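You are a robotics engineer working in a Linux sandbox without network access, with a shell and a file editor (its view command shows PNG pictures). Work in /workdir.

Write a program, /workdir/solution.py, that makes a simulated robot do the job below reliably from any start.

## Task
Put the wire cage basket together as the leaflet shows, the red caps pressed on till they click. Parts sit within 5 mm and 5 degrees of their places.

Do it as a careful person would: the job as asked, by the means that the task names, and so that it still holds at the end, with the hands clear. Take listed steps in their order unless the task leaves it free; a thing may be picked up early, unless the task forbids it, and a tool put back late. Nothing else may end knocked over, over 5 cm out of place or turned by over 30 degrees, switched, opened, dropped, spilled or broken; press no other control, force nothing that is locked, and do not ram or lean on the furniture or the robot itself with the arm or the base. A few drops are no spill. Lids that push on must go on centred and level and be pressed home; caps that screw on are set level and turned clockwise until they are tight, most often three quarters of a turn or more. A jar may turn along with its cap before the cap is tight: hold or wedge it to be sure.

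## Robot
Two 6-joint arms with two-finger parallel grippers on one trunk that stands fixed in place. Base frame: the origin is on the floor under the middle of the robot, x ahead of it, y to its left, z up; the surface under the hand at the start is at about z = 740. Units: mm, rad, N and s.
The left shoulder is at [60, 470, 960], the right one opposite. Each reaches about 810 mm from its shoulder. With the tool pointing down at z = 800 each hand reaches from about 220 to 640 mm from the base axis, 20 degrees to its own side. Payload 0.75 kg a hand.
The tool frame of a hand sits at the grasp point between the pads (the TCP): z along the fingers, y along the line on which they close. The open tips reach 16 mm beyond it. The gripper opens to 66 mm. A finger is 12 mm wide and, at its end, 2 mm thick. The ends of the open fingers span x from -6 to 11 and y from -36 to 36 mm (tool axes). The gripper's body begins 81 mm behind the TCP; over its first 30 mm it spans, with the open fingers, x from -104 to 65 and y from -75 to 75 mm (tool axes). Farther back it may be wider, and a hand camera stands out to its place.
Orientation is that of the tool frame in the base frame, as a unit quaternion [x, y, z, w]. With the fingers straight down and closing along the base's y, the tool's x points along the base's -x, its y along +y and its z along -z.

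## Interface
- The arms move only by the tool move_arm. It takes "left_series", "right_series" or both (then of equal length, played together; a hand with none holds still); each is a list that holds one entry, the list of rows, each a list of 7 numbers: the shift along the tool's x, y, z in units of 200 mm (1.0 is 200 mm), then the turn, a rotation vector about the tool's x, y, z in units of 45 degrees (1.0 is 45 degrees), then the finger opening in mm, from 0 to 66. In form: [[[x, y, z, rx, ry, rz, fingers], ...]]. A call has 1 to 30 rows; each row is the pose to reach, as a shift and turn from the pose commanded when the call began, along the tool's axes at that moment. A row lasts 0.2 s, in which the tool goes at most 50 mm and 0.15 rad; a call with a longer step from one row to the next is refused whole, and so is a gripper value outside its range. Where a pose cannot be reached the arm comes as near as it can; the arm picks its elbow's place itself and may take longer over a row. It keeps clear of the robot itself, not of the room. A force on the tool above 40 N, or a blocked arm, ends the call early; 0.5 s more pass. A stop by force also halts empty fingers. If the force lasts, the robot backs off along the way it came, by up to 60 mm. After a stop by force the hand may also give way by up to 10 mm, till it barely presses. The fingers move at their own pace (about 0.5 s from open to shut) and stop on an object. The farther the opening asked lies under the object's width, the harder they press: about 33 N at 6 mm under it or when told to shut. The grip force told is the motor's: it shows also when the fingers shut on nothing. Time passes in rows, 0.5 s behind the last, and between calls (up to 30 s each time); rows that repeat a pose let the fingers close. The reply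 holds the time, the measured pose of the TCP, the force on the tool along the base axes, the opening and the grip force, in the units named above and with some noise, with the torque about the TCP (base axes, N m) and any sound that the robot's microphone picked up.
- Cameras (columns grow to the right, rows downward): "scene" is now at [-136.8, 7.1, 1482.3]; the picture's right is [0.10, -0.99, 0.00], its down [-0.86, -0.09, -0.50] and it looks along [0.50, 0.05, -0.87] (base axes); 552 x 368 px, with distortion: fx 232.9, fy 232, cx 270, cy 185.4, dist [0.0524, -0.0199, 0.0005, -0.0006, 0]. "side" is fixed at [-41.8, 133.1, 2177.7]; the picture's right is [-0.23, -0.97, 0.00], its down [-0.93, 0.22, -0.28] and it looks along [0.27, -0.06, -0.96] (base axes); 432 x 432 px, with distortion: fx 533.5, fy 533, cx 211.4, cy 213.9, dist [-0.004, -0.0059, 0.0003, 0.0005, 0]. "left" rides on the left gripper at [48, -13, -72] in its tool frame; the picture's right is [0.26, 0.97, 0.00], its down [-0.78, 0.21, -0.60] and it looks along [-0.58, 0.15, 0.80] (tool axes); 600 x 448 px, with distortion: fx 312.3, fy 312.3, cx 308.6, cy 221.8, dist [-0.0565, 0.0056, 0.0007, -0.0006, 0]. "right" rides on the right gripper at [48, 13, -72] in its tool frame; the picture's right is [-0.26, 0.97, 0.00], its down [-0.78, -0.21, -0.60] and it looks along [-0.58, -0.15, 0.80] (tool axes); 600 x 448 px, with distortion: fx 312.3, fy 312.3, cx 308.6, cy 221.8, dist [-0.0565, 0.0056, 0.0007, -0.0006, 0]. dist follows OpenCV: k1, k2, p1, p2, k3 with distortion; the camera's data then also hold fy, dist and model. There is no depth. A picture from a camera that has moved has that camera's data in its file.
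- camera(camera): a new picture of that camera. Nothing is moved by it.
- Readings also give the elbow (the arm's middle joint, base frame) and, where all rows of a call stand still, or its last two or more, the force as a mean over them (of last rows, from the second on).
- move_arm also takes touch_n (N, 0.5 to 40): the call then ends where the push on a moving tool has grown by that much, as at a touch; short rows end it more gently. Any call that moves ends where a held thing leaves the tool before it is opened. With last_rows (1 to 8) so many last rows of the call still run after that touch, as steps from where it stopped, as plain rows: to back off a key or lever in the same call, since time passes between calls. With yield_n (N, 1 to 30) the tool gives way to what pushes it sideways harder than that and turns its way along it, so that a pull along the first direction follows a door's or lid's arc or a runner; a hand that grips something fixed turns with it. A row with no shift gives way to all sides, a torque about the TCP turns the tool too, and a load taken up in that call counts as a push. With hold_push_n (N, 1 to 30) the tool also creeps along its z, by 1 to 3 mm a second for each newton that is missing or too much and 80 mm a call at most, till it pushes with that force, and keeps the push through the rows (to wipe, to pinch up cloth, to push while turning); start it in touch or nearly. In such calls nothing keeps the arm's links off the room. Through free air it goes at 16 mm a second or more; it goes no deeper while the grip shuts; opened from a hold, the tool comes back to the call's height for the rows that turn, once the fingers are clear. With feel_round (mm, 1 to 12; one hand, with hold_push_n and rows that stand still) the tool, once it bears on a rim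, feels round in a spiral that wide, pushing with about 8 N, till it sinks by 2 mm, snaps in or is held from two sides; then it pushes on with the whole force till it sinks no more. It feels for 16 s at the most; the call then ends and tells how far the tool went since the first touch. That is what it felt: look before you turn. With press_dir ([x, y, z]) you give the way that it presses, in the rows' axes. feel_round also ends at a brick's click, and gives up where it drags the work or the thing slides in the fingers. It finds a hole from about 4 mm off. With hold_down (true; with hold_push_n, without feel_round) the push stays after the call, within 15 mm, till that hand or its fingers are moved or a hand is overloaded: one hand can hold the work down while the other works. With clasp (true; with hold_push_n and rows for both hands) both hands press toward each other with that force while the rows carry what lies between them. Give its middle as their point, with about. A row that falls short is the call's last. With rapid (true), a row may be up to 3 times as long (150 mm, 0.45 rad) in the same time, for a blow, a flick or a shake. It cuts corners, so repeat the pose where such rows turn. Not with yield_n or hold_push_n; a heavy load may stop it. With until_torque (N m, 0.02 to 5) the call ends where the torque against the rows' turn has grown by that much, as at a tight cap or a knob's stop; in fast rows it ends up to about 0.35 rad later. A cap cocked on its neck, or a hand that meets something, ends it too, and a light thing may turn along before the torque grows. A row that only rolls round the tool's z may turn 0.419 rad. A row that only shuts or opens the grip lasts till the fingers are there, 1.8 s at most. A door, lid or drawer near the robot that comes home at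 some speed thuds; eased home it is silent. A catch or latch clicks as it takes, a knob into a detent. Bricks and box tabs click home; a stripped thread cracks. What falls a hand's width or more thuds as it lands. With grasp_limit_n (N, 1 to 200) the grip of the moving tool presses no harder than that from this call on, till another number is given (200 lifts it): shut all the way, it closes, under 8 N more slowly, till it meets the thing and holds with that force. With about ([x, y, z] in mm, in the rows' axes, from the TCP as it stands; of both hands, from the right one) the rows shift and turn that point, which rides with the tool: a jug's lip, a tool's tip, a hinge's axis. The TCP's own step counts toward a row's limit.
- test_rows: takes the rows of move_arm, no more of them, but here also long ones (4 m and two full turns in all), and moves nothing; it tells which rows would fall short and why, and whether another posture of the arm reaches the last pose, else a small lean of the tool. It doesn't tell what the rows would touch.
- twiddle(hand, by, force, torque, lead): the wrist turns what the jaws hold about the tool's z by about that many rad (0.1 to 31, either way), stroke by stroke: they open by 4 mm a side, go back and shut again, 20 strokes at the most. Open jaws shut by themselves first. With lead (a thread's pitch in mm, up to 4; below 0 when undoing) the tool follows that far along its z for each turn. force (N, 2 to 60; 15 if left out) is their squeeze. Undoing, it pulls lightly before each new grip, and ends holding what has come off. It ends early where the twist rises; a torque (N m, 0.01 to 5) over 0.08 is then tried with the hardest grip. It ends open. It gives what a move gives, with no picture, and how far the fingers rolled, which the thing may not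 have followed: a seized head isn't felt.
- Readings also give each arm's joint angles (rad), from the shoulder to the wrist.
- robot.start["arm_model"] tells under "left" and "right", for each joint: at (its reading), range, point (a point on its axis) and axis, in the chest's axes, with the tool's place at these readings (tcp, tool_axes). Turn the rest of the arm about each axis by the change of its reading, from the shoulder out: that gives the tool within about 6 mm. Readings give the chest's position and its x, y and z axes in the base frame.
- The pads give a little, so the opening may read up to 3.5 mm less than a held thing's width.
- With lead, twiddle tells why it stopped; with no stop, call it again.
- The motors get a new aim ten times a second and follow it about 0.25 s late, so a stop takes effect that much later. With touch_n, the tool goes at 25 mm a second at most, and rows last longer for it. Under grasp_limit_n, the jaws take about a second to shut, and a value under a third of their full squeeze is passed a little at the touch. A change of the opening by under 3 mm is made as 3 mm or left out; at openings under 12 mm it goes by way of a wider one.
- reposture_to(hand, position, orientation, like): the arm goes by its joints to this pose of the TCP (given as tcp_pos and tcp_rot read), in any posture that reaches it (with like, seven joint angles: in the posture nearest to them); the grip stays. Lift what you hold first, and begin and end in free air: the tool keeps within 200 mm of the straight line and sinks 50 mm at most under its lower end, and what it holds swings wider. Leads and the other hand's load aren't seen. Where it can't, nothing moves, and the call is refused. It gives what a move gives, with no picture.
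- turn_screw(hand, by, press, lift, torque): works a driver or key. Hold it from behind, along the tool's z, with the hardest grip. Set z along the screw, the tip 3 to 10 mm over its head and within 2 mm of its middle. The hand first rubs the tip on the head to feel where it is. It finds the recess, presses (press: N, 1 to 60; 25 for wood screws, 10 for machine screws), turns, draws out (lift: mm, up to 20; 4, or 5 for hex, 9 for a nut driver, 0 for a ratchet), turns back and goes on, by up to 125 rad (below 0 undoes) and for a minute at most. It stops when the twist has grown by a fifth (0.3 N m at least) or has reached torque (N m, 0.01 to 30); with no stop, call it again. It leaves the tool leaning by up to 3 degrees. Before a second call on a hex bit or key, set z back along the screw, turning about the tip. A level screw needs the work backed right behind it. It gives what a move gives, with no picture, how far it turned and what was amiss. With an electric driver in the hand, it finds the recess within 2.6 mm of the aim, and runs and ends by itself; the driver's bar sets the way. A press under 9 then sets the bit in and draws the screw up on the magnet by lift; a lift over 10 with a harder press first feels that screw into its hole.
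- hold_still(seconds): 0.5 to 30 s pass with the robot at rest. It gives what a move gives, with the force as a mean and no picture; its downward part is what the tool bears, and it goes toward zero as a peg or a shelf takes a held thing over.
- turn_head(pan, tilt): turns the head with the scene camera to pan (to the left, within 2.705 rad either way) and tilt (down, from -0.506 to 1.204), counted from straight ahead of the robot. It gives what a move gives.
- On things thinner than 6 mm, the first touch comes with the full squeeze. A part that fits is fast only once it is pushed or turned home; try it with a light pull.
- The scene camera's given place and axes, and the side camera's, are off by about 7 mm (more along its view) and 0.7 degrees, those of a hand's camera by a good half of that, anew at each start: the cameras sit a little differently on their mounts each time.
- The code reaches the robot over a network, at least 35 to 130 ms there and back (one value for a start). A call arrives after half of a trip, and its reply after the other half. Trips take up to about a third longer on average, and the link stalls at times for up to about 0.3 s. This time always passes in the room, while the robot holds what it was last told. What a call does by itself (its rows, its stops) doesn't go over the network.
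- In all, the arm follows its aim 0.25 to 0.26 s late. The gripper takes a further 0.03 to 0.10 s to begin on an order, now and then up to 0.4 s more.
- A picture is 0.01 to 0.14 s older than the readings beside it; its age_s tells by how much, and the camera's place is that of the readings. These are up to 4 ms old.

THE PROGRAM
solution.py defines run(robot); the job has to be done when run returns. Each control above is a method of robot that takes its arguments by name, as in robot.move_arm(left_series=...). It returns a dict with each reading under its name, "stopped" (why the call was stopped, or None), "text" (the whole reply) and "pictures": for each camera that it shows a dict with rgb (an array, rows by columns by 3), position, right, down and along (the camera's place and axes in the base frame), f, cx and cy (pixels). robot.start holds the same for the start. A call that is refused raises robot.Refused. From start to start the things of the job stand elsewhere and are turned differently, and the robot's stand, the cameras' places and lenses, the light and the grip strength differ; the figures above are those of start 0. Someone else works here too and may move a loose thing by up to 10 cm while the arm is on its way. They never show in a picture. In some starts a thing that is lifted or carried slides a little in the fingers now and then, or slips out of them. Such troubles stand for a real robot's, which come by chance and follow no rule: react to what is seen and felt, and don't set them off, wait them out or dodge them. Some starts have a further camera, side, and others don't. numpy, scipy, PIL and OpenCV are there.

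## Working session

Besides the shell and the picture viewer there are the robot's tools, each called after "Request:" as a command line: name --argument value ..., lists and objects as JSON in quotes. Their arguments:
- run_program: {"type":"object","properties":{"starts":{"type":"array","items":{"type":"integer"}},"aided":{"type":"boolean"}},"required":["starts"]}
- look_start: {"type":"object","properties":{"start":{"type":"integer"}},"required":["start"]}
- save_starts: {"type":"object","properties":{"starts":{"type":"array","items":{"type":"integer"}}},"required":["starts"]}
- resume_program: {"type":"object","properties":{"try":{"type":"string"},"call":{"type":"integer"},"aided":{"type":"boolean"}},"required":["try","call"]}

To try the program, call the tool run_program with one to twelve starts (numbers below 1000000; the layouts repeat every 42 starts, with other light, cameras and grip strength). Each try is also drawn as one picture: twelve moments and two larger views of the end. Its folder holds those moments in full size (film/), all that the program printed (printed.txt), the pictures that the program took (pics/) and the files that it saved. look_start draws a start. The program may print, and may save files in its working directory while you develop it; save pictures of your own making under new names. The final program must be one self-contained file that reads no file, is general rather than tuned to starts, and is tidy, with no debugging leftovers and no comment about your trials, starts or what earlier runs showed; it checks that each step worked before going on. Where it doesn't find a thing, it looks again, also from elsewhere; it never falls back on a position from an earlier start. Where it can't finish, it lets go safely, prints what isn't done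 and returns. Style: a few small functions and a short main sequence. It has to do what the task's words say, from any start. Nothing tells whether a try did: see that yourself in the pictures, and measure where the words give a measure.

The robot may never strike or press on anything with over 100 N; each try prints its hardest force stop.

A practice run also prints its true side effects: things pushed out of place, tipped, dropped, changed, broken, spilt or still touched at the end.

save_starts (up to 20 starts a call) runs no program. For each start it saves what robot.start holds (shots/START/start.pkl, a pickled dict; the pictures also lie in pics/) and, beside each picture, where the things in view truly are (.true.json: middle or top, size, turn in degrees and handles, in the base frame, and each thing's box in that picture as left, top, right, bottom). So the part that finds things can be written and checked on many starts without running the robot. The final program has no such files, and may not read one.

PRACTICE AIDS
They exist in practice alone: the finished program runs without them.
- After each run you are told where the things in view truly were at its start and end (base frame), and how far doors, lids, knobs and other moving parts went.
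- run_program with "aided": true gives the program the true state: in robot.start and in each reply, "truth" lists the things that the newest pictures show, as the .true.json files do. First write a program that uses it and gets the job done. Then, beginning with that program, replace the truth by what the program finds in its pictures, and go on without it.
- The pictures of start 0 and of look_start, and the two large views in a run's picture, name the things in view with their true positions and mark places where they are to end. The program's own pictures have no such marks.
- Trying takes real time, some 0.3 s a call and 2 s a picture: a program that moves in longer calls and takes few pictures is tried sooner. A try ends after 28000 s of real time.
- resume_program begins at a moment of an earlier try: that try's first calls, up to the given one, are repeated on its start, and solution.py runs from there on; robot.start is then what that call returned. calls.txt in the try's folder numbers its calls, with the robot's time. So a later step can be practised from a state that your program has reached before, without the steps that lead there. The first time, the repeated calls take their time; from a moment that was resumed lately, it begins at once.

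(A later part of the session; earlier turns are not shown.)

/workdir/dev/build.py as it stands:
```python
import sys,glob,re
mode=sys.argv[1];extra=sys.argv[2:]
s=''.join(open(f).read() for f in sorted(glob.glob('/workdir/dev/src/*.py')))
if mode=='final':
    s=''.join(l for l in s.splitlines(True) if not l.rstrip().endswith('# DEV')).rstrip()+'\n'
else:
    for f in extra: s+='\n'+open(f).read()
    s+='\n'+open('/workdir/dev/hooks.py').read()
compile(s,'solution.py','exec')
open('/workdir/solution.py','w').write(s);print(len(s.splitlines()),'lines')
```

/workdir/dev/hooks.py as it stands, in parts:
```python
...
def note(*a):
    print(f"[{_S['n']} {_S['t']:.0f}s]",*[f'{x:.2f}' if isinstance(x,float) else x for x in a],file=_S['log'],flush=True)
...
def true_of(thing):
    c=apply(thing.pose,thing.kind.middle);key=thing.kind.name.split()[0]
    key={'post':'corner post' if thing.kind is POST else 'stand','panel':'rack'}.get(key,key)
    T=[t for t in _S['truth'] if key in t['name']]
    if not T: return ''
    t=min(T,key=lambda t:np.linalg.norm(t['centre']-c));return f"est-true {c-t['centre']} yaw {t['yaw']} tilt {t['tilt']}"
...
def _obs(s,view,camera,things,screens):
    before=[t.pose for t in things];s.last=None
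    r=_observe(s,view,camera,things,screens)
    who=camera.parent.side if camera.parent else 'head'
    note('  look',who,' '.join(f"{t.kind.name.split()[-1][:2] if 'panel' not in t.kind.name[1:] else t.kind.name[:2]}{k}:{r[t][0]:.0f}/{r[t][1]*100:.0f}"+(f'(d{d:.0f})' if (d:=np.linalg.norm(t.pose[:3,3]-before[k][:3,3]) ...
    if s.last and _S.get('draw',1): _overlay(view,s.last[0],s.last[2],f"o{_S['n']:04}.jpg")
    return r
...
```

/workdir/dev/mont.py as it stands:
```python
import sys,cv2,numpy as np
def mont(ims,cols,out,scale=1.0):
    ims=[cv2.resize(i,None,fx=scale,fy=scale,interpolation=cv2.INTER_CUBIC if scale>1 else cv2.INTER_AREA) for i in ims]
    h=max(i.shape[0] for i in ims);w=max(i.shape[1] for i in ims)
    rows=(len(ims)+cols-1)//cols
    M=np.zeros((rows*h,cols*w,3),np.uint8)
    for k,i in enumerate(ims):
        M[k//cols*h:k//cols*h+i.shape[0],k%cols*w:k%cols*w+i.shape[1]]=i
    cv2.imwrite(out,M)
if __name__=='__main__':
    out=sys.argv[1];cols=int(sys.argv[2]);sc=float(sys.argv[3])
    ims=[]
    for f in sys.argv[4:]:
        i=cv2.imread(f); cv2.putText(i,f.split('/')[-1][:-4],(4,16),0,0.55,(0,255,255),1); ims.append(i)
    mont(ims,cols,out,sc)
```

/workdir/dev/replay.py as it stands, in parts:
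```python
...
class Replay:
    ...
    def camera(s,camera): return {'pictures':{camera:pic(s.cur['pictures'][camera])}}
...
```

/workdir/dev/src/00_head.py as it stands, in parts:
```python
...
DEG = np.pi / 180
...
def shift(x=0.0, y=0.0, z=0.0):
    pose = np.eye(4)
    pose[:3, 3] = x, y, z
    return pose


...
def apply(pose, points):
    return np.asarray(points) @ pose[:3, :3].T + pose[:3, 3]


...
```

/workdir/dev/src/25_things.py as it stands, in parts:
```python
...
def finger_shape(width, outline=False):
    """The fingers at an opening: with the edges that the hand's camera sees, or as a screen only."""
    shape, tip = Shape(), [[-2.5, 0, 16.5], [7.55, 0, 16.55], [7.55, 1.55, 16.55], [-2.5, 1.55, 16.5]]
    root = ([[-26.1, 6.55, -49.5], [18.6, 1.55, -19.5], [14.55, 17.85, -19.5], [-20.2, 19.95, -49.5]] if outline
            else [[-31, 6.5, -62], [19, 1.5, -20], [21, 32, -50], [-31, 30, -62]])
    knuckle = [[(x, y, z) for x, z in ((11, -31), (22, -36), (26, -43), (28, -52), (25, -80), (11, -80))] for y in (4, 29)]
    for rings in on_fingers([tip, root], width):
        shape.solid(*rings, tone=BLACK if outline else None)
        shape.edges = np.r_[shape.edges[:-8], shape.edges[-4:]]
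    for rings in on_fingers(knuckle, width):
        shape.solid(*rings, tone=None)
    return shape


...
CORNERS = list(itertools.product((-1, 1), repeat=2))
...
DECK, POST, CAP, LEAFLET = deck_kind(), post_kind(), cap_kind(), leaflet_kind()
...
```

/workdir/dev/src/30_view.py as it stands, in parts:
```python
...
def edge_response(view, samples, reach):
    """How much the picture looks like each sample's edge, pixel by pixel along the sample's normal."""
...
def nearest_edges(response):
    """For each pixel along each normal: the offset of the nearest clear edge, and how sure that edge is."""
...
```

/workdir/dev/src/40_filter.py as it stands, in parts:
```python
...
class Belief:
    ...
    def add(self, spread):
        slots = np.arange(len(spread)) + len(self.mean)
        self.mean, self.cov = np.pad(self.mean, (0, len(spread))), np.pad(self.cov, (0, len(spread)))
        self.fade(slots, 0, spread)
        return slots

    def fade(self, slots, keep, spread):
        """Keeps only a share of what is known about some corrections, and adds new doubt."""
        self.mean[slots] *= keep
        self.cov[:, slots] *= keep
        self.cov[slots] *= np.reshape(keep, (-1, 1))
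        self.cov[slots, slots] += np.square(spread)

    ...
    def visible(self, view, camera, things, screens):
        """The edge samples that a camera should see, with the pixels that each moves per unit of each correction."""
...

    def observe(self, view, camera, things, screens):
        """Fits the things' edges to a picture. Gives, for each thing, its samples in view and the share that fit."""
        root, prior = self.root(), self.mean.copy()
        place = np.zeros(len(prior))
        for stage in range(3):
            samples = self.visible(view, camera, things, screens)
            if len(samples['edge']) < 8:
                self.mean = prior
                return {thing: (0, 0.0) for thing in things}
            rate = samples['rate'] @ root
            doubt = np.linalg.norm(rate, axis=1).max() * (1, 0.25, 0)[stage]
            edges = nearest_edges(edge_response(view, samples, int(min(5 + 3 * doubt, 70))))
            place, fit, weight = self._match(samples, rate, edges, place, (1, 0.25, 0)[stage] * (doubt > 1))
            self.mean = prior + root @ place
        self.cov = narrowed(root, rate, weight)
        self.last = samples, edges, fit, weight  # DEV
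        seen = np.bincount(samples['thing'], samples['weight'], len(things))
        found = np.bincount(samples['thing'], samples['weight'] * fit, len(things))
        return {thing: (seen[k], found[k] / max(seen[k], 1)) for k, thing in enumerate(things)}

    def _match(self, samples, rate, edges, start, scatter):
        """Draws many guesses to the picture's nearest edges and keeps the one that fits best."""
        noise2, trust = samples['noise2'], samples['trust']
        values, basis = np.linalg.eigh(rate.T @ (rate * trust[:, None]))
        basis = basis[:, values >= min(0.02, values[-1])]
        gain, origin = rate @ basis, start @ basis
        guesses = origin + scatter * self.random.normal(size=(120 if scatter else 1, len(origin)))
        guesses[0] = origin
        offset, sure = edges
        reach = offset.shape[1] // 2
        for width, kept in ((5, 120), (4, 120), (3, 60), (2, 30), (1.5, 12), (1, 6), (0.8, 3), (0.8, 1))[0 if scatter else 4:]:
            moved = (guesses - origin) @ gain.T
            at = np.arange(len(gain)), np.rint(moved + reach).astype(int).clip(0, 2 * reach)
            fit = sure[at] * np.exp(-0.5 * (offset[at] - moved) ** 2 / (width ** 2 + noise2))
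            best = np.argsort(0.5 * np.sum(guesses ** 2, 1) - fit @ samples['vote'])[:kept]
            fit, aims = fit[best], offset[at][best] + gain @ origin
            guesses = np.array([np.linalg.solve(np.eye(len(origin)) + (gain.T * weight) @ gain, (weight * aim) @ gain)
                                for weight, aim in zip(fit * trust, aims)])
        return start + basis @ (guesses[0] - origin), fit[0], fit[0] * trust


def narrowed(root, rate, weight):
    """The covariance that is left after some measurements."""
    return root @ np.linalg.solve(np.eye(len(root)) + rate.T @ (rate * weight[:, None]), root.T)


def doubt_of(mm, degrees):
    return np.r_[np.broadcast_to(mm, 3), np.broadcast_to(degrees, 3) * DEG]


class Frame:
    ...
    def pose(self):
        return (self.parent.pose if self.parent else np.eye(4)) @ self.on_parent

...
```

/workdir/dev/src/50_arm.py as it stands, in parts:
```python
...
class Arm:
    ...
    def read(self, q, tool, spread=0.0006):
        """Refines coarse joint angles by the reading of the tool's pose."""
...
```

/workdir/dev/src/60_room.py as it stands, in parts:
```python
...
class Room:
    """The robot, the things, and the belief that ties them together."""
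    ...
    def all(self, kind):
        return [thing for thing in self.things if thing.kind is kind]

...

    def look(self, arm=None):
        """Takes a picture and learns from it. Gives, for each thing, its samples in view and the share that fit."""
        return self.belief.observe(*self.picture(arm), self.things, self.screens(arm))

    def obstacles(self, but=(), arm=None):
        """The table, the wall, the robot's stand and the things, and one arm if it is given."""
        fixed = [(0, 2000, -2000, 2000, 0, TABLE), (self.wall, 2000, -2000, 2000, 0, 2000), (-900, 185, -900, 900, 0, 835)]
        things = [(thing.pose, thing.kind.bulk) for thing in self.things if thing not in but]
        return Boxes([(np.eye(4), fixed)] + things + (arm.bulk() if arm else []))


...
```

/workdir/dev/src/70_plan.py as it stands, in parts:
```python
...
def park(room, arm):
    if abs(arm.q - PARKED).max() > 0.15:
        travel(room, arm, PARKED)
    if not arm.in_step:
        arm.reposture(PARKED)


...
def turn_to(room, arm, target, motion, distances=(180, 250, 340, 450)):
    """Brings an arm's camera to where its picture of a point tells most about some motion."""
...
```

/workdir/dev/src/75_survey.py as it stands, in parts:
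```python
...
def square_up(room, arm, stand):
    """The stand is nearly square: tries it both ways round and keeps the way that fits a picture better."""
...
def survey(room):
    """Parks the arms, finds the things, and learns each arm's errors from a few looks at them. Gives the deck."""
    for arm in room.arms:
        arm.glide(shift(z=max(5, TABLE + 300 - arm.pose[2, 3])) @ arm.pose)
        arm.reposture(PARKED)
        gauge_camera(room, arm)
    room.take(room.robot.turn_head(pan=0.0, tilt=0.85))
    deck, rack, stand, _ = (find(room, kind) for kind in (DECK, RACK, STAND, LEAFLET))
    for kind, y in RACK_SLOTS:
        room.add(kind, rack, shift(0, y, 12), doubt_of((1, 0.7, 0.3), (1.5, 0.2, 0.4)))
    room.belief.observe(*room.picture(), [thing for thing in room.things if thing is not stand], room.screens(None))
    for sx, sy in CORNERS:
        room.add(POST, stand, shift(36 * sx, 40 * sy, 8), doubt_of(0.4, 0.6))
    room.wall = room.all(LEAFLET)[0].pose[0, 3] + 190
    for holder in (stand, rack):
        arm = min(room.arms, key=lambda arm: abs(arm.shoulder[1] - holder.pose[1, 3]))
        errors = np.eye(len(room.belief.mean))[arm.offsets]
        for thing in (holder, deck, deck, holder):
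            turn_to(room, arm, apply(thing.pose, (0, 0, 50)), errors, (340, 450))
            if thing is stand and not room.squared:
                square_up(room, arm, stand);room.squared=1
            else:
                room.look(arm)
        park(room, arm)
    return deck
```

```bash
cd /workdir/dev; python3 - <<'E'
import re
p='src/40_filter.py';s=open(p).read()
a=s.index("    def observe(self");b=s.index("def narrowed")
s=s[:a]+'''    def observe(self, view, camera, things, screens):
        """Fits the things' edges to a picture. Gives, for each thing, its samples in view and the share that fit."""
        root, prior = self.root(), self.mean.copy()
        place = np.zeros(len(prior))
        for scatter in (1.3, 0.25, 0):
            samples = self.visible(view, camera, things, screens)
            if len(samples['edge']) < 8:
                self.mean = prior
                return {thing: (0, 0.0) for thing in things}
            rate = samples['rate'] @ root
            doubt = np.linalg.norm(rate, axis=1).max() * scatter
            edges = nearest_edges(edge_response(view, samples, int(min(5 + 2.5 * doubt, 90))))
            place, fit = self._match(samples, rate, edges, place, scatter, int(np.clip(50 * (doubt - 1), 1, 1500)))
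            self.mean = prior + root @ place
        self.cov = narrowed(root, rate, fit * samples['trust'])
        self.last = samples, edges, fit, place @ place  # DEV
        seen = np.bincount(samples['thing'], samples['weight'], len(things))
        found = np.bincount(samples['thing'], samples['weight'] * fit, len(things))
        return {thing: (seen[k], found[k] / max(seen[k], 1)) for k, thing in enumerate(things)}

    def _match(self, samples, rate, edges, start, scatter, count):
        """Draws many guesses to the picture's nearest edges and keeps the one that fits best."""
        values, basis = np.linalg.eigh(rate.T @ (rate * samples['trust'][:, None]))
        basis = basis[:, values >= min(0.02, values[-1])][:, -20 * (count > 1):]
        gain, origin, size = rate @ basis, start @ basis, basis.shape[1]
        products = (gain[:, None] * gain[:, :, None]).reshape(len(gain), -1)
        guesses = origin + scatter * self.random.normal(size=(count, size))
        guesses[0] = origin
        offset, sure = edges
        reach = offset.shape[1] // 2
        for width in (6, 5, 4, 3, 2, 1.5, 1, 0.8, 0.8)[0 if count > 1 else 5:]:
            moved = (guesses - origin) @ gain.T
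            at = np.arange(len(gain)), np.rint(moved + reach).astype(int).clip(0, 2 * reach)
            fit = sure[at] * np.exp(-0.5 * (offset[at] - moved) ** 2 / (width ** 2 + samples['noise2']))
            best = np.argsort(0.5 * np.sum(guesses ** 2, 1) - fit @ samples['vote'])[:count if width > 4 else len(fit) // 3 + 2]
            fit, aims, weight = fit[best], offset[at][best] + gain @ origin, fit[best] * samples['trust']
            guesses = np.linalg.solve(np.eye(size) + (weight @ products).reshape(-1, size, size),
                                      (weight * aims @ gain)[..., None])[..., 0]
        return start + basis @ (guesses[0] - origin), fit[0]


'''+s[b:]
open(p,'w').write(s)

p='src/60_room.py';s=open(p).read()
a=s.index("    def look(self");b=s.index("    def obstacles")
s=s[:a]+'''    def look(self, arm=None, but=()):
        """Takes a picture and learns from the things that fit it. Gives each thing's samples in view and their fit."""
        belief, picture = self.belief, self.picture(arm)
        for each in self.arms:
            belief.fade(each.offsets, 1, 0.02 * DEG)
        before, fits = (belief.mean.copy(), belief.cov), {}
        for _ in range(2):
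            belief.mean, belief.cov = before
            screens = self.screens(arm) + [(thing.kind.far, thing.pose, 0) for thing in but]
            fits |= belief.observe(*picture, [thing for thing in self.things if thing not in but], screens)
            misfits = [thing for thing, (seen, share) in fits.items() if seen > 20 and share < 0.3]
            if not misfits:
                break
            but = [*but, *misfits]
        return fits

'''+s[b:]
open(p,'w').write(s)

p='src/75_survey.py';s=open(p).read()
a=s.index("    room.belief.observe(*room.picture(), [thing")
s=s[:a]+'''    unsure = [stand] + [room.add(POST, stand, shift(36 * sx, 40 * sy, 8), doubt_of(0.4, 0.6)) for sx, sy in CORNERS]
    room.look(but=unsure)
    room.wall = room.all(LEAFLET)[0].pose[0, 3] + 190
    for holder in (stand, rack):
        arm = min(room.arms, key=lambda arm: abs(arm.shoulder[1] - holder.pose[1, 3]))
        errors = np.eye(len(room.belief.mean))[arm.offsets]
        for thing in (deck, deck, holder, holder):
            turn_to(room, arm, apply(thing.pose, (0, 0, 50)), errors, (340, 450))
            if thing in unsure:
                square_up(room, arm, stand)
                unsure = []
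            else:
                room.look(arm, unsure)
        park(room, arm)
    return deck
'''
open(p,'w').write(s)

p='hooks.py';s=open(p).read()
s=s.replace("note('  look',who,","note('  look',who,f'm{s.last[3]:.0f}' if s.last else '',")
s=s.replace("if r[t][0]>=4","if r[t][0]>=12")
open(p,'w').write(s)
E
sed -i 's/\[21, 32, -50\], \[-31, 30, -62\]\])/[21, 32, -50], [-31, 30, -62]])/' src/25_things.py
cat > ex8.py <<'E'
def run(robot):
    room=Room(robot);deck=survey(room);room.look()
    for t in room.things: note(t.kind.name,true_of(t))
    for a in room.arms: note(a.side,'off',room.belief.mean[a.offsets]/DEG,'base',room.belief.mean[a.base.slots]/doubt_of(1,1),'cam',room.belief.mean[a.camera.slots]/doubt_of(1,1))
    note('head',room.belief.mean[room.head.slots]/doubt_of(1,1))
E
python3 build.py dev ex8.py
```

```text
1260 lines
```

Request:
run_program --starts '[1,2,6,10,15,22]' --aided true

```text
start 1: the program ran to its end; ended at 64 s after 37 calls; force stops 0; side effects: none; picture: runs/012_start1/film.png
truly, at the start (base frame, mm): basket deck middle [456.0, 74.0, 774.0], turned -88.0 degrees; corner post middle [530.0, -159.0, 825.0], turned -95.0 degrees; corner post middle [524.0, -231.0, 825.0], turned -95.0 degrees; corner post middle [450.0, -152.0, 825.0], turned -95.0 degrees; corner post middle [444.0, -224.0, 825.0], turned -95.0 degrees; long wire panel middle [537.0, 411.0, 813.0], turned -94.0 degrees; long wire panel middle [472.0, 416.0, 813.0], turned -94.0 degrees; short wire panel middle [408.0, 421.0, 813.0], turned -94.0 degrees; short wire panel middle [343.0, 426.0, 813.0], turned -94.0 degrees; low wire divider middle [278.0, 431.0, 800.0], turned -94.0 degrees; post cap middle [378.0, -290.0,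 749.0], turned 89.0 degrees; post cap middle [457.0, -313.0, 749.0], turned 33.0 degrees; post cap middle [625.0, -218.0, 749.0], turned -134.0 degrees; post cap middle [285.0, -40.0, 749.0], turned 16.0 degrees; post stand middle [487.0, -192.0, 755.0], turned -95.0 degrees; panel rack middle [407.0, 421.0, 765.0], turned -94.0 degrees
truly, at the end (base frame, mm): basket deck middle [456.0, 74.0, 774.0], turned -88.0 degrees; corner post middle [530.0, -159.0, 825.0], turned -95.0 degrees; corner post middle [524.0, -231.0, 825.0], turned -95.0 degrees; corner post middle [450.0, -152.0, 825.0], turned -95.0 degrees; corner post middle [444.0, -224.0, 825.0], turned -95.0 degrees; long wire panel middle [537.0, 411.0, 813.0], turned -94.0 degrees; long wire panel middle [472.0, 416.0, 813.0], turned -94.0 degrees; short wire panel middle [408.0, 421.0, 813.0], turned -94.0 degrees; short wire panel middle [343.0, 426.0, 813.0], turned -94.0 degrees; low wire divider middle [278.0, 431.0, 800.0], turned -94.0 degrees; post cap middle [378.0, -290.0, 749.0], turned 89.0 degrees; post cap middle [457.0, -313.0, 749.0], turned 33.0 degrees; post cap middle [625.0, -218.0, 749.0], turned -134.0 degrees; post cap middle [285.0, -40.0, 749.0], turned 16.0 degrees; light switch rocker middle [786.0, 400.0, 1243.0], turned to 7.0 degrees (shut -7.0, open 7.0)
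truly, parts that move: light switch rocker turns from -7 (shut) to 7 (open) degrees: 7 at the start, 7 to 7 on the way, 7 at the end

start 2: the program ran to its end; ended at 66 s after 38 calls; force stops 0; side effects: none; picture: runs/012_start2/film.png
truly, at the start (base frame, mm): basket deck middle [508.0, -69.0, 774.0], turned 167.0 degrees; corner post middle [561.0, -254.0, 825.0], turned -85.0 degrees; corner post middle [568.0, -326.0, 825.0], turned -85.0 degrees; corner post middle [482.0, -261.0, 825.0], turned -85.0 degrees; corner post middle [488.0, -333.0, 825.0], turned -85.0 degrees; long wire panel middle [648.0, 296.0, 813.0], turned -96.0 degrees; long wire panel middle [583.0, 303.0, 813.0], turned -96.0 degrees; short wire panel middle [519.0, 310.0, 813.0], turned -96.0 degrees; short wire panel middle [454.0, 317.0, 813.0], turned -96.0 degrees; low wire divider middle [389.0, 324.0, 800.0], turned -96.0 degrees; post cap middle [382.0, -341.0, 749.0], turned -62.0 degrees; post cap middle [650.0, -321.0, 749.0], turned -173.0 degrees; post cap middle [496.0, -439.0, 749.0], turned -154.0 degrees; post cap middle [746.0, -360.0, 749.0], turned 66.0 degrees; panel rack middle [518.0, 310.0, 765.0], turned -96.0 degrees
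truly, at the end (base frame, mm): basket deck middle [508.0, -69.0, 774.0], turned 167.0 degrees; corner post middle [561.0, -254.0, 825.0], turned -85.0 degrees; corner post middle [568.0, -326.0, 825.0], turned -85.0 degrees; corner post middle [482.0, -261.0, 825.0], turned -85.0 degrees; corner post middle [488.0, -333.0, 825.0], turned -85.0 degrees; long wire panel middle [648.0, 296.0, 813.0], turned -96.0 degrees; long wire panel middle [583.0, 303.0, 813.0], turned -96.0 degrees; short wire panel middle [519.0, 310.0, 813.0], turned -96.0 degrees; short wire panel middle [454.0, 317.0, 813.0], turned -96.0 degrees; low wire divider middle [389.0, 324.0, 800.0], turned -96.0 degrees; post cap middle [382.0, -341.0, 749.0], turned -62.0 degrees; post cap middle [650.0, -321.0, 749.0], turned -173.0 degrees; post cap middle [496.0, -439.0, 749.0], turned -154.0 degrees; post cap middle [746.0, -360.0, 749.0], turned 66.0 degrees
truly, parts that move: light switch rocker turns from -7 (shut) to 7 (open) degrees: 7 at the start, 7 to 7 on the way, 7 at the end

start 6: the program ran to its end; ended at 62 s after 37 calls; force stops 0; side effects: none; picture: runs/012_start6/film.png
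truly, at the start (base frame, mm): basket deck middle [452.0, 75.0, 774.0], turned 18.0 degrees; corner post middle [586.0, -172.0, 825.0], turned -93.0 degrees; corner post middle [582.0, -244.0, 825.0], turned -93.0 degrees; corner post middle [506.0, -168.0, 825.0], turned -93.0 degrees; corner post middle [502.0, -240.0, 825.0], turned -93.0 degrees; long wire panel middle [596.0, 411.0, 813.0], turned -87.0 degrees; long wire panel middle [531.0, 407.0, 813.0], turned -87.0 degrees; short wire panel middle [466.0, 404.0, 813.0], turned -87.0 degrees; short wire panel middle [401.0, 400.0, 813.0], turned -87.0 degrees; low wire divider middle [336.0, 396.0, 800.0], turned -87.0 degrees; post cap middle [404.0, -305.0, 749.0], turned -51.0 degrees; post cap middle [660.0, -251.0, 749.0], turned 126.0 degrees; post cap middle [304.0, -347.0, 749.0], turned -146.0 degrees; post cap middle [601.0, -106.0, 749.0], turned -91.0 degrees; panel rack middle [465.0, 403.0, 765.0], turned -87.0 degrees
truly, at the end (base frame, mm): basket deck middle [452.0, 75.0, 774.0], turned 18.0 degrees; corner post middle [586.0, -172.0, 825.0], turned -93.0 degrees; corner post middle [582.0, -244.0, 825.0], turned -93.0 degrees; corner post middle [506.0, -168.0, 825.0], turned -93.0 degrees; corner post middle [502.0, -240.0, 825.0], turned -93.0 degrees; long wire panel middle [596.0, 411.0, 813.0], turned -87.0 degrees; long wire panel middle [531.0, 407.0, 813.0], turned -87.0 degrees; short wire panel middle [466.0, 404.0, 813.0], turned -87.0 degrees; short wire panel middle [401.0, 400.0, 813.0], turned -87.0 degrees; low wire divider middle [336.0, 396.0, 800.0], turned -87.0 degrees; post cap middle [404.0, -305.0, 749.0], turned -51.0 degrees; post cap middle [660.0,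 -251.0, 749.0], turned 126.0 degrees; post cap middle [304.0, -347.0, 749.0], turned -146.0 degrees; post cap middle [601.0, -106.0, 749.0], turned -91.0 degrees; light switch rocker middle [835.0, 400.0, 1243.0], turned to 7.0 degrees (shut -7.0, open 7.0)
truly, parts that move: light switch rocker turns from -7 (shut) to 7 (open) degrees: 7 at the start, 7 to 7 on the way, 7 at the end

start 10: the program ran to its end; ended at 66 s after 38 calls; force stops 0; side effects: none; picture: runs/012_start10/film.png
truly, at the start (base frame, mm): basket deck middle [594.0, -53.0, 774.0], turned -83.0 degrees; corner post middle [685.0, -311.0, 825.0], turned -101.0 degrees; corner post middle [671.0, -382.0, 825.0], turned -101.0 degrees; corner post middle [606.0, -296.0, 825.0], turned -101.0 degrees; corner post middle [592.0, -366.0, 825.0], turned -101.0 degrees; long wire panel middle [674.0, 318.0, 813.0], turned -93.0 degrees; long wire panel middle [609.0, 321.0, 813.0], turned -93.0 degrees; short wire panel middle [544.0, 324.0, 813.0], turned -93.0 degrees; short wire panel middle [479.0, 327.0, 813.0], turned -93.0 degrees; low wire divider middle [414.0, 330.0, 800.0], turned -93.0 degrees; post cap middle [417.0, -4.0, 749.0], turned 29.0 degrees; post cap middle [477.0, -278.0, 749.0], turned -26.0 degrees; post cap middle [497.0, -430.0, 749.0], turned -153.0 degrees; post cap middle [758.0, -324.0, 749.0], turned 95.0 degrees
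truly, at the end (base frame, mm): basket deck middle [594.0, -53.0, 774.0], turned -83.0 degrees; corner post middle [685.0, -311.0, 825.0], turned -101.0 degrees; corner post middle [671.0, -382.0, 825.0], turned -101.0 degrees; corner post middle [606.0, -296.0, 825.0], turned -101.0 degrees; corner post middle [592.0, -366.0, 825.0], turned -101.0 degrees; long wire panel middle [674.0, 318.0, 813.0], turned -93.0 degrees; long wire panel middle [609.0, 321.0, 813.0], turned -93.0 degrees; short wire panel middle [544.0, 324.0, 813.0], turned -93.0 degrees; short wire panel middle [479.0, 327.0, 813.0], turned -93.0 degrees; low wire divider middle [414.0, 330.0, 800.0], turned -93.0 degrees; post cap middle [417.0, -4.0, 749.0], turned 29.0 degrees; post cap middle [477.0, -278.0, 749.0], turned -26.0 degrees; post cap middle [497.0, -430.0, 749.0], turned -153.0 degrees; post cap middle [758.0, -324.0, 749.0], turned 95.0 degrees

start 15: the program ran to its end; ended at 65 s after 37 calls; force stops 0; side effects: none; picture: runs/012_start15/film.png
truly, at the start (base frame, mm): basket deck middle [406.0, 16.0, 774.0], turned -1.0 degrees; corner post middle [545.0, -248.0, 825.0], turned -71.0 degrees; corner post middle [569.0, -316.0, 825.0], turned -71.0 degrees; corner post middle [469.0, -275.0, 825.0], turned -71.0 degrees; corner post middle [493.0, -343.0, 825.0], turned -71.0 degrees; long wire panel middle [561.0, 304.0, 813.0], turned -90.0 degrees; long wire panel middle [496.0, 305.0, 813.0], turned -90.0 degrees; short wire panel middle [431.0, 305.0, 813.0], turned -90.0 degrees; short wire panel middle [366.0, 305.0, 813.0], turned -90.0 degrees; low wire divider middle [300.0, 305.0, 800.0], turned -90.0 degrees; post cap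 middle [272.0, -138.0, 749.0], turned -179.0 degrees; post cap middle [294.0, -342.0, 749.0], turned -63.0 degrees; post cap middle [273.0, -276.0, 749.0], turned 39.0 degrees; post cap middle [425.0, -174.0, 749.0], turned 18.0 degrees; panel rack middle [430.0, 305.0, 765.0], turned -90.0 degrees; post stand middle [519.0, -296.0, 755.0], turned -71.0 degrees
truly, at the end (base frame, mm): basket deck middle [406.0, 16.0, 774.0], turned -1.0 degrees; corner post middle [545.0, -248.0, 825.0], turned -71.0 degrees; corner post middle [569.0, -316.0, 825.0], turned -71.0 degrees; corner post middle [469.0, -275.0, 825.0], turned -71.0 degrees; corner post middle [493.0, -343.0, 825.0], turned -71.0 degrees; long wire panel middle [561.0, 304.0, 813.0], turned -90.0 degrees; long wire panel middle [496.0, 305.0, 813.0], turned -90.0 degrees; short wire panel middle [431.0, 305.0, 813.0], turned -90.0 degrees; short wire panel middle [366.0, 305.0, 813.0], turned -90.0 degrees; low wire divider middle [300.0, 305.0, 800.0], turned -90.0 degrees; post cap middle [272.0, -138.0, 749.0], turned -179.0 degrees; post cap middle [294.0, -342.0, 749.0], turned -63.0 degrees; post cap middle [273.0, -276.0, 749.0], turned 39.0 degrees; post cap middle [425.0, -174.0, 749.0], turned 18.0 degrees; light switch rocker middle [786.0, 350.0, 1243.0], turned to 7.0 degrees (shut -7.0, open 7.0)
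truly, parts that move: light switch rocker turns from -7 (shut) to 7 (open) degrees: 7 at the start, 7 to 7 on the way, 7 at the end

start 22: the program ran to its end; ended at 63 s after 37 calls; force stops 0; side effects: none; picture: runs/012_start22/film.png
truly, at the start (base frame, mm): basket deck middle [522.0, 142.0, 774.0], turned -95.0 degrees; corner post middle [660.0, -192.0, 825.0], turned -120.0 degrees; corner post middle [625.0, -255.0, 825.0], turned -120.0 degrees; corner post middle [591.0, -153.0, 825.0], turned -120.0 degrees; corner post middle [555.0, -215.0, 825.0], turned -120.0 degrees; long wire panel middle [637.0, 477.0, 813.0], turned -85.0 degrees; long wire panel middle [572.0, 471.0, 813.0], turned -85.0 degrees; short wire panel middle [507.0, 466.0, 813.0], turned -85.0 degrees; short wire panel middle [443.0, 460.0, 813.0], turned -85.0 degrees; low wire divider middle [378.0, 455.0, 800.0], turned -85.0 degrees; post cap middle [375.0, -103.0, 749.0], turned -12.0 degrees; post cap middle [358.0, 36.0, 749.0], turned -13.0 degrees; post cap middle [448.0, -80.0, 749.0], turned 71.0 degrees; post cap middle [414.0, -173.0, 749.0], turned 12.0 degrees; panel rack middle [507.0, 466.0, 765.0], turned -85.0 degrees; leaflet middle [784.0, 180.0, 873.0], turned -89.0 degrees
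truly, at the end (base frame, mm): basket deck middle [522.0, 142.0, 774.0], turned -95.0 degrees; corner post middle [660.0, -192.0, 825.0], turned -120.0 degrees; corner post middle [625.0, -255.0, 825.0], turned -120.0 degrees; corner post middle [591.0, -153.0, 825.0], turned -120.0 degrees; corner post middle [555.0, -215.0, 825.0], turned -120.0 degrees; long wire panel middle [637.0, 477.0, 813.0], turned -85.0 degrees; long wire panel middle [572.0, 471.0, 813.0], turned -85.0 degrees; short wire panel middle [507.0, 466.0, 813.0], turned -85.0 degrees; short wire panel middle [443.0, 460.0, 813.0], turned -85.0 degrees; low wire divider middle [378.0, 455.0, 800.0], turned -85.0 degrees; post cap middle [375.0, -103.0, 749.0], turned -12.0 degrees; post cap middle [358.0, 36.0, 749.0], turned -13.0 degrees; post cap middle [448.0, -80.0, 749.0], turned 71.0 degrees; post cap middle [414.0, -173.0, 749.0], turned 12.0 degrees; light switch rocker middle [885.0, 450.0, 1243.0], turned to 7.0 degrees (shut -7.0, open 7.0)
truly, parts that move: light switch rocker turns from -7 (shut) to 7 (open) degrees: 7 at the start, 7 to 7 on the way, 7 at the end
```

```bash
cd /workdir; cat > dev/s1.py <<'E'
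import sys,re,glob
for d in sorted(glob.glob(f'/workdir/runs/{sys.argv[1]}_*')):
    L=open(d+'/log.txt').read().split('\n');o=[]
    for l in L:
        if ' look ' in l and 'fi0' not in l:
            w=l.split();f=re.findall(r'(\w\w)\d+:(\d+)/(\d+)',l)
            g=lambda ks:(lambda a:f"{sum(int(x[1])*int(x[2]) for x in a)/sum(int(x[1]) for x in a):.0f}" if a else '-')([x for x in f if x[0] in ks])
            o.append(f"{w[0][1:]}{w[3][0]} {w[4]} d{g(['de'])} p{g(['po'])} w{g(['sh','lo','di'])}")
        elif 'square' in l: o.append(l.split('] ')[1])
        elif '!!' in l or 'Trouble' in l or 'tight' in l: o.append(l)
    print(d[-12:],' | '.join(o))
    print('   ',' '.join(re.sub(r'\s+',' ',m) for m in re.findall(r'est-true (\[.*?\])','\n'.join(L))[:10:2]))
E
python3 dev/s1.py 012
```

```text
s/012_start1 18h m9 d77 p- w82 | 20r m26 d66 p- w38 | 22r m9 d66 p- w68 | 24r m10 d55 p79 w34 | 24r m31 d53 p59 w34 | square 3.86 2.97 | 26r m16 d57 p76 w43 | 26r m14 d57 p76 w48 | 29l m4 d69 p65 w- | 31l m18 d58 p69 w64 | 33l m83 d63 p63 w57 | 35l m10 d70 p- w62 | 37h m1 d77 p57 w81
    [ -2.6 -0.4 -18. ] [-0.8 0.6 0.5] [-0.3 0.2 0.3] [-3.9 -0.9 0.5] [-3.5 -1.4 0.5]
/012_start10 18h m3 d73 p- w74 | 20r m13 d46 p- w30 | 20r m12 d46 p- w36 | 22r m13 d55 p- w66 | 24r m8 d51 p71 w27 | 24r m22 d51 p62 w25 | square 3.65 3.01 | 26r m7 d68 p64 w38 | 29l m11 d73 p50 w- | 31l m6 d59 p59 w73 | 34l m16 d64 p63 w66 | 36l m11 d55 p- w61 | 38h m1 d73 p56 w74
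    [ -0.4 -0.6 -18. ] [1.2 0.2 0.3] [ 1.4 -0.2 0.1] [-1.3 -1. 0.7] [-1.9 -1.8 0.6]
/012_start15 18h m6 d72 p- w70 | 20r m6 d69 p- w49 | 22r m9 d78 p- w71 | 24r m44 d64 p54 w52 | 24r m22 d63 p75 w52 | square 2.77 3.72 | 26r m10 d67 p72 w- | 29l m18 d57 p28 w61 | 29l m18 d57 p38 w61 | 31l m8 d82 p- w74 | 33l m18 d67 p95 w69 | 35l m9 d72 p64 w66 | 37h m1 d72 p42 w68
    [ -0.5 2.7 -18. ] [-1.5 2.9 0.4] [-1.5 2.8 0.3] [-0.2 1.9 0.8] [-0.5 1.7 0.6]
s/012_start2 18h m3 d67 p- w71 | 20r m89 d72 p- w54 | 22r m10 d72 p- w73 | 24r m77 d60 p78 w50 | 24r m17 d60 p84 w51 | square 3.23 4.03 | 26r m6 d68 p85 w37 | 26r m6 d68 p85 w42 | 29l m3 d66 p67 w- | 31l m8 d68 p74 w68 | 34l m48 d61 p76 w51 | 36l m32 d60 p- w57 | 38h m2 d67 p50 w69
    [ 1.3 -0.5 -18. ] [2. 0.6 0.1] [ 5.6 1.9 -0.9] [ 1.1 -0.5 0.6] [ 1.7 -0.9 0.6]
/012_start22 18h m4 d68 p- w71 | 20r m32 d77 p- w51 | 22r m17 d69 p- w56 | 24r m30 d71 p82 w- | 24r m31 d71 p72 w- | square 3.70 3.07 | 26r m56 d38 p80 w76 | 29l m14 d64 p41 w- | 29l m5 d66 p35 w- | 31l m14 d56 p59 w59 | 33l m21 d66 p- w58 | 35l m25 d53 p55 w55 | 35l m12 d53 p36 w59 | 37h m1 d67 p52 w70
    [ 7.7 -2.4 -17.8] [ 8.3 -1.4 0.5] [ 9.6 -2. 0.1] [ 7.3 -4. 0.5] [ 8.6 -7.1 0.9]
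s/012_start6 18h m3 d75 p- w80 | 20r m10 d73 p- w56 | 22r m10 d82 p- w74 | 24r m8 d64 p85 w- | 24r m33 d64 p75 w- | square 4.28 3.20 | 26r m9 d68 p78 w41 | 29l m4 d77 p83 w- | 31l m7 d77 p69 w74 | 33l m10 d64 p- w71 | 35l m3 d76 p- w73 | 37h m1 d74 p43 w79
    [ 5. 1.6 -17.9] [5.4 2. 0.4] [5.4 2.3 0.1] [5.2 1.2 0.5] [4.9 1.2 0.1]
```

```bash
cd /workdir; tail -30 runs/012_start2/log.txt | cut -c1-200; tail -26 runs/012_start22/log.txt | grep -v est-true| cut -c1-200; python3 dev/mont.py /tmp/m.png 2 1 runs/012_start2/o0020.jpg runs/012_start2/o0034.jpg runs/012_start22/o0026.jpg runs/012_start1/o0033.jpg
```

```text
[18 14s]   look head m3 de0:63/67(d12) ra1:30/94(d10) le2:64/93(d16) di3:16/77(d9) sh4:17/72(d9) sh5:19/51(d10) lo6:23/73(d10) lo7:23/81(d11)
[20 21s]   look right m89 de0:417/72(d9) ra1:62/82(d10) le2:61/93(d10) di3:46/66(d8) sh4:59/55(d9) sh5:61/37(d10) lo6:76/53(d12) lo7:76/59(d11)
[22 27s]   look right m10 de0:330/72 ra1:56/90 le2:93/92 sh4:44/71 sh5:89/76 lo6:93/70 lo7:55/74
[24 32s]   look right m77 de0:120/60 st2:83/26(d12) le3:108/87 lo8:70/50 po9:156/86(d12) po10:137/80(d12) po11:148/79(d13) po12:70/52(d12)
[24 32s]   look right m17 de0:122/60 st2:83/66(d12) le3:104/89 lo8:70/51 po9:147/83(d13) po10:167/86(d13) po11:70/84(d11) po12:148/84(d11)
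[24 32s] square 3.23 4.03
[26 36s]   look right m6 de0:252/68 ra1:68/76 st2:68/81 le3:50/91 di4:51/52 sh5:67/43 sh6:58/39 lo7:85/25 lo8:84/35 po9:109/85 po10:77/90 po11:120/85 po12:78/82
[26 36s]   look right m6 de0:253/68 ra1:68/75 st2:68/81 le3:50/91 di4:51/52 sh5:67/43 sh6:58/39 lo7:84/36 po8:109/85 po9:77/90 po10:120/85 po11:78/82
[29 45s]   look left m3 de0:406/66 st2:40/89 le3:32/91 po9:21/64 po10:30/75 po11:58/58 po12:81/71
[31 50s]   look left m8 de0:317/68 ra1:65/85 st2:55/79 le3:89/91 sh5:40/72 sh6:94/62 lo7:126/67 lo8:111/73 po10:32/77 po11:13/69 po12:55/74
[34 58s]   look left m48 de0:98/61 ra1:103/79 le3:34/50 di4:66/69 sh5:96/52 sh6:112/63 lo7:171/32 lo8:124/56 po11:16/86 po12:18/68
[36 62s]   look left m32 de0:153/60 ra1:54/71 le3:65/73 di4:115/71 sh5:193/62 sh6:151/60 lo7:177/33 lo8:152/67
[38 66s]   look head m2 de0:61/67 ra1:30/94 st2:18/68 le3:63/91 di4:17/76 sh5:17/71 sh6:19/54 lo7:23/62 lo8:23/81 po9:14/42 po10:19/43 po12:19/62
[38 66s] deck est-true [  1.3  -0.5 -18. ] yaw 167.0 tilt 0
[38 66s] panel rack 
[38 66s] post stand 
[38 66s] leaflet 
[38 66s] divider est-true [1.5 0.9 0.1] yaw -96.0 tilt 1
[38 66s] short panel est-true [2.  0.6 0.1] yaw -96.0 tilt 1
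[38 66s] short panel est-true [1.4 0.3 0. ] yaw -96.0 tilt 1
[38 66s] long panel est-true [ 5.6  1.9 -0.9] yaw -96.0 tilt 1
[38 66s] long panel est-true [1.  0.1 0.2] yaw -96.0 tilt 1
[38 66s] post est-true [ 1.1 -0.5  0.6] yaw -85.0 tilt 0
[38 66s] post est-true [ 1.4 -0.6  0.7] yaw -85.0 tilt 0
[38 66s] post est-true [ 1.7 -0.9  0.6] yaw -85.0 tilt 0
[38 66s] post est-true [ 1.1 -1.   0.6] yaw -85.0 tilt 0
[38 66s] left off [-0.2  0.6 -0.2  0.8 -0.1  2.2] base [-0.1  0.3  2.9  0.2 -0.3 -0. ] cam [ 1.2  3.  -7.2  0.1 -0.1 -0.1]
[38 66s] right off [ 0.   0.2 -0.4 -0.2  0.2  3. ] base [-0.2 -1.5 -0.4  0.1  0.   0. ] cam [ 1.1  0.8 -1.2 -0.  -0.   0.2]
[38 66s] head [-3.6 -5.7 -7.  -0.7 -0.1 -0.5]
[38 66s] END wall 64.31 cpu 6.22
[24 31s] square 3.70 3.07
[26 34s]   look right m56 de0:26/38 st2:80/64 le3:49/33 sh6:22/76 po9:175/78 po10:155/88 po11:119/79 po12:88/73
[29 44s]   look left m14 de0:374/64(d4) st2:39/38(d3) le3:34/81(d4) po9:26/28(d3) po10:39/56(d3) po11:42/32(d3) po12:39/44(d3)
[29 44s]   look left m5 de0:375/66(d4) st2:39/71(d4) le3:38/96(d4) po9:39/45(d3) po10:42/27(d4) po11:38/33(d4)
[31 50s]   look left m14 de0:312/56 ra1:77/75 st2:52/70 le3:81/83 di4:62/54 sh5:94/60 sh6:54/55 lo7:53/63 lo8:34/63 po9:16/73 po10:25/47 po12:13/63
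[33 54s]   look left m21 de0:186/66 ra1:55/85 le3:64/85 di4:108/69 sh5:192/54 sh6:147/47 lo7:165/57 lo8:157/67
[35 58s]   look left m25 de0:82/53 ra1:102/67 st2:16/53 le3:69/61 di4:69/23 sh5:123/42 sh6:125/58 lo7:185/60 lo8:129/73 po10:26/54 po11:23/50 po12:21/61
[35 58s]   look left m12 de0:80/53 ra1:103/68 st2:14/52 le3:72/66 sh4:124/41 sh5:125/58 lo6:185/61 lo7:131/73 po9:26/39 po10:23/27 po11:23/43
[37 63s]   look head m1 de0:115/67 ra1:35/89 st2:20/67 le3:72/90 di4:22/79 sh5:23/68 sh6:24/63 lo7:29/67 lo8:22/76 po9:12/49 po10:15/76 po12:13/26
[37 63s] panel rack 
[37 63s] post stand 
[37 63s] leaflet 
[37 63s] left off [-0.1  0.3 -1.   0.3 -1.2 -0.4] base [-0.3 -1.8 -0.3 -0.1  0.1 -0. ] cam [-2.   2.  -0.6  0.5 -0.1  0.2]
[37 63s] right off [ 0.6  0.7 -0.1 -4.  -2.1  1. ] base [-3.4  1.5  3.2  0.  -0.3  0.1] cam [-2.9  0.5  2.9  0.2  0.1 -0.2]
[37 63s] head [-1.5 -8.3 10.3  0.1  0.7 -0.7]
[37 63s] END wall 62.01 cpu 5.82
```

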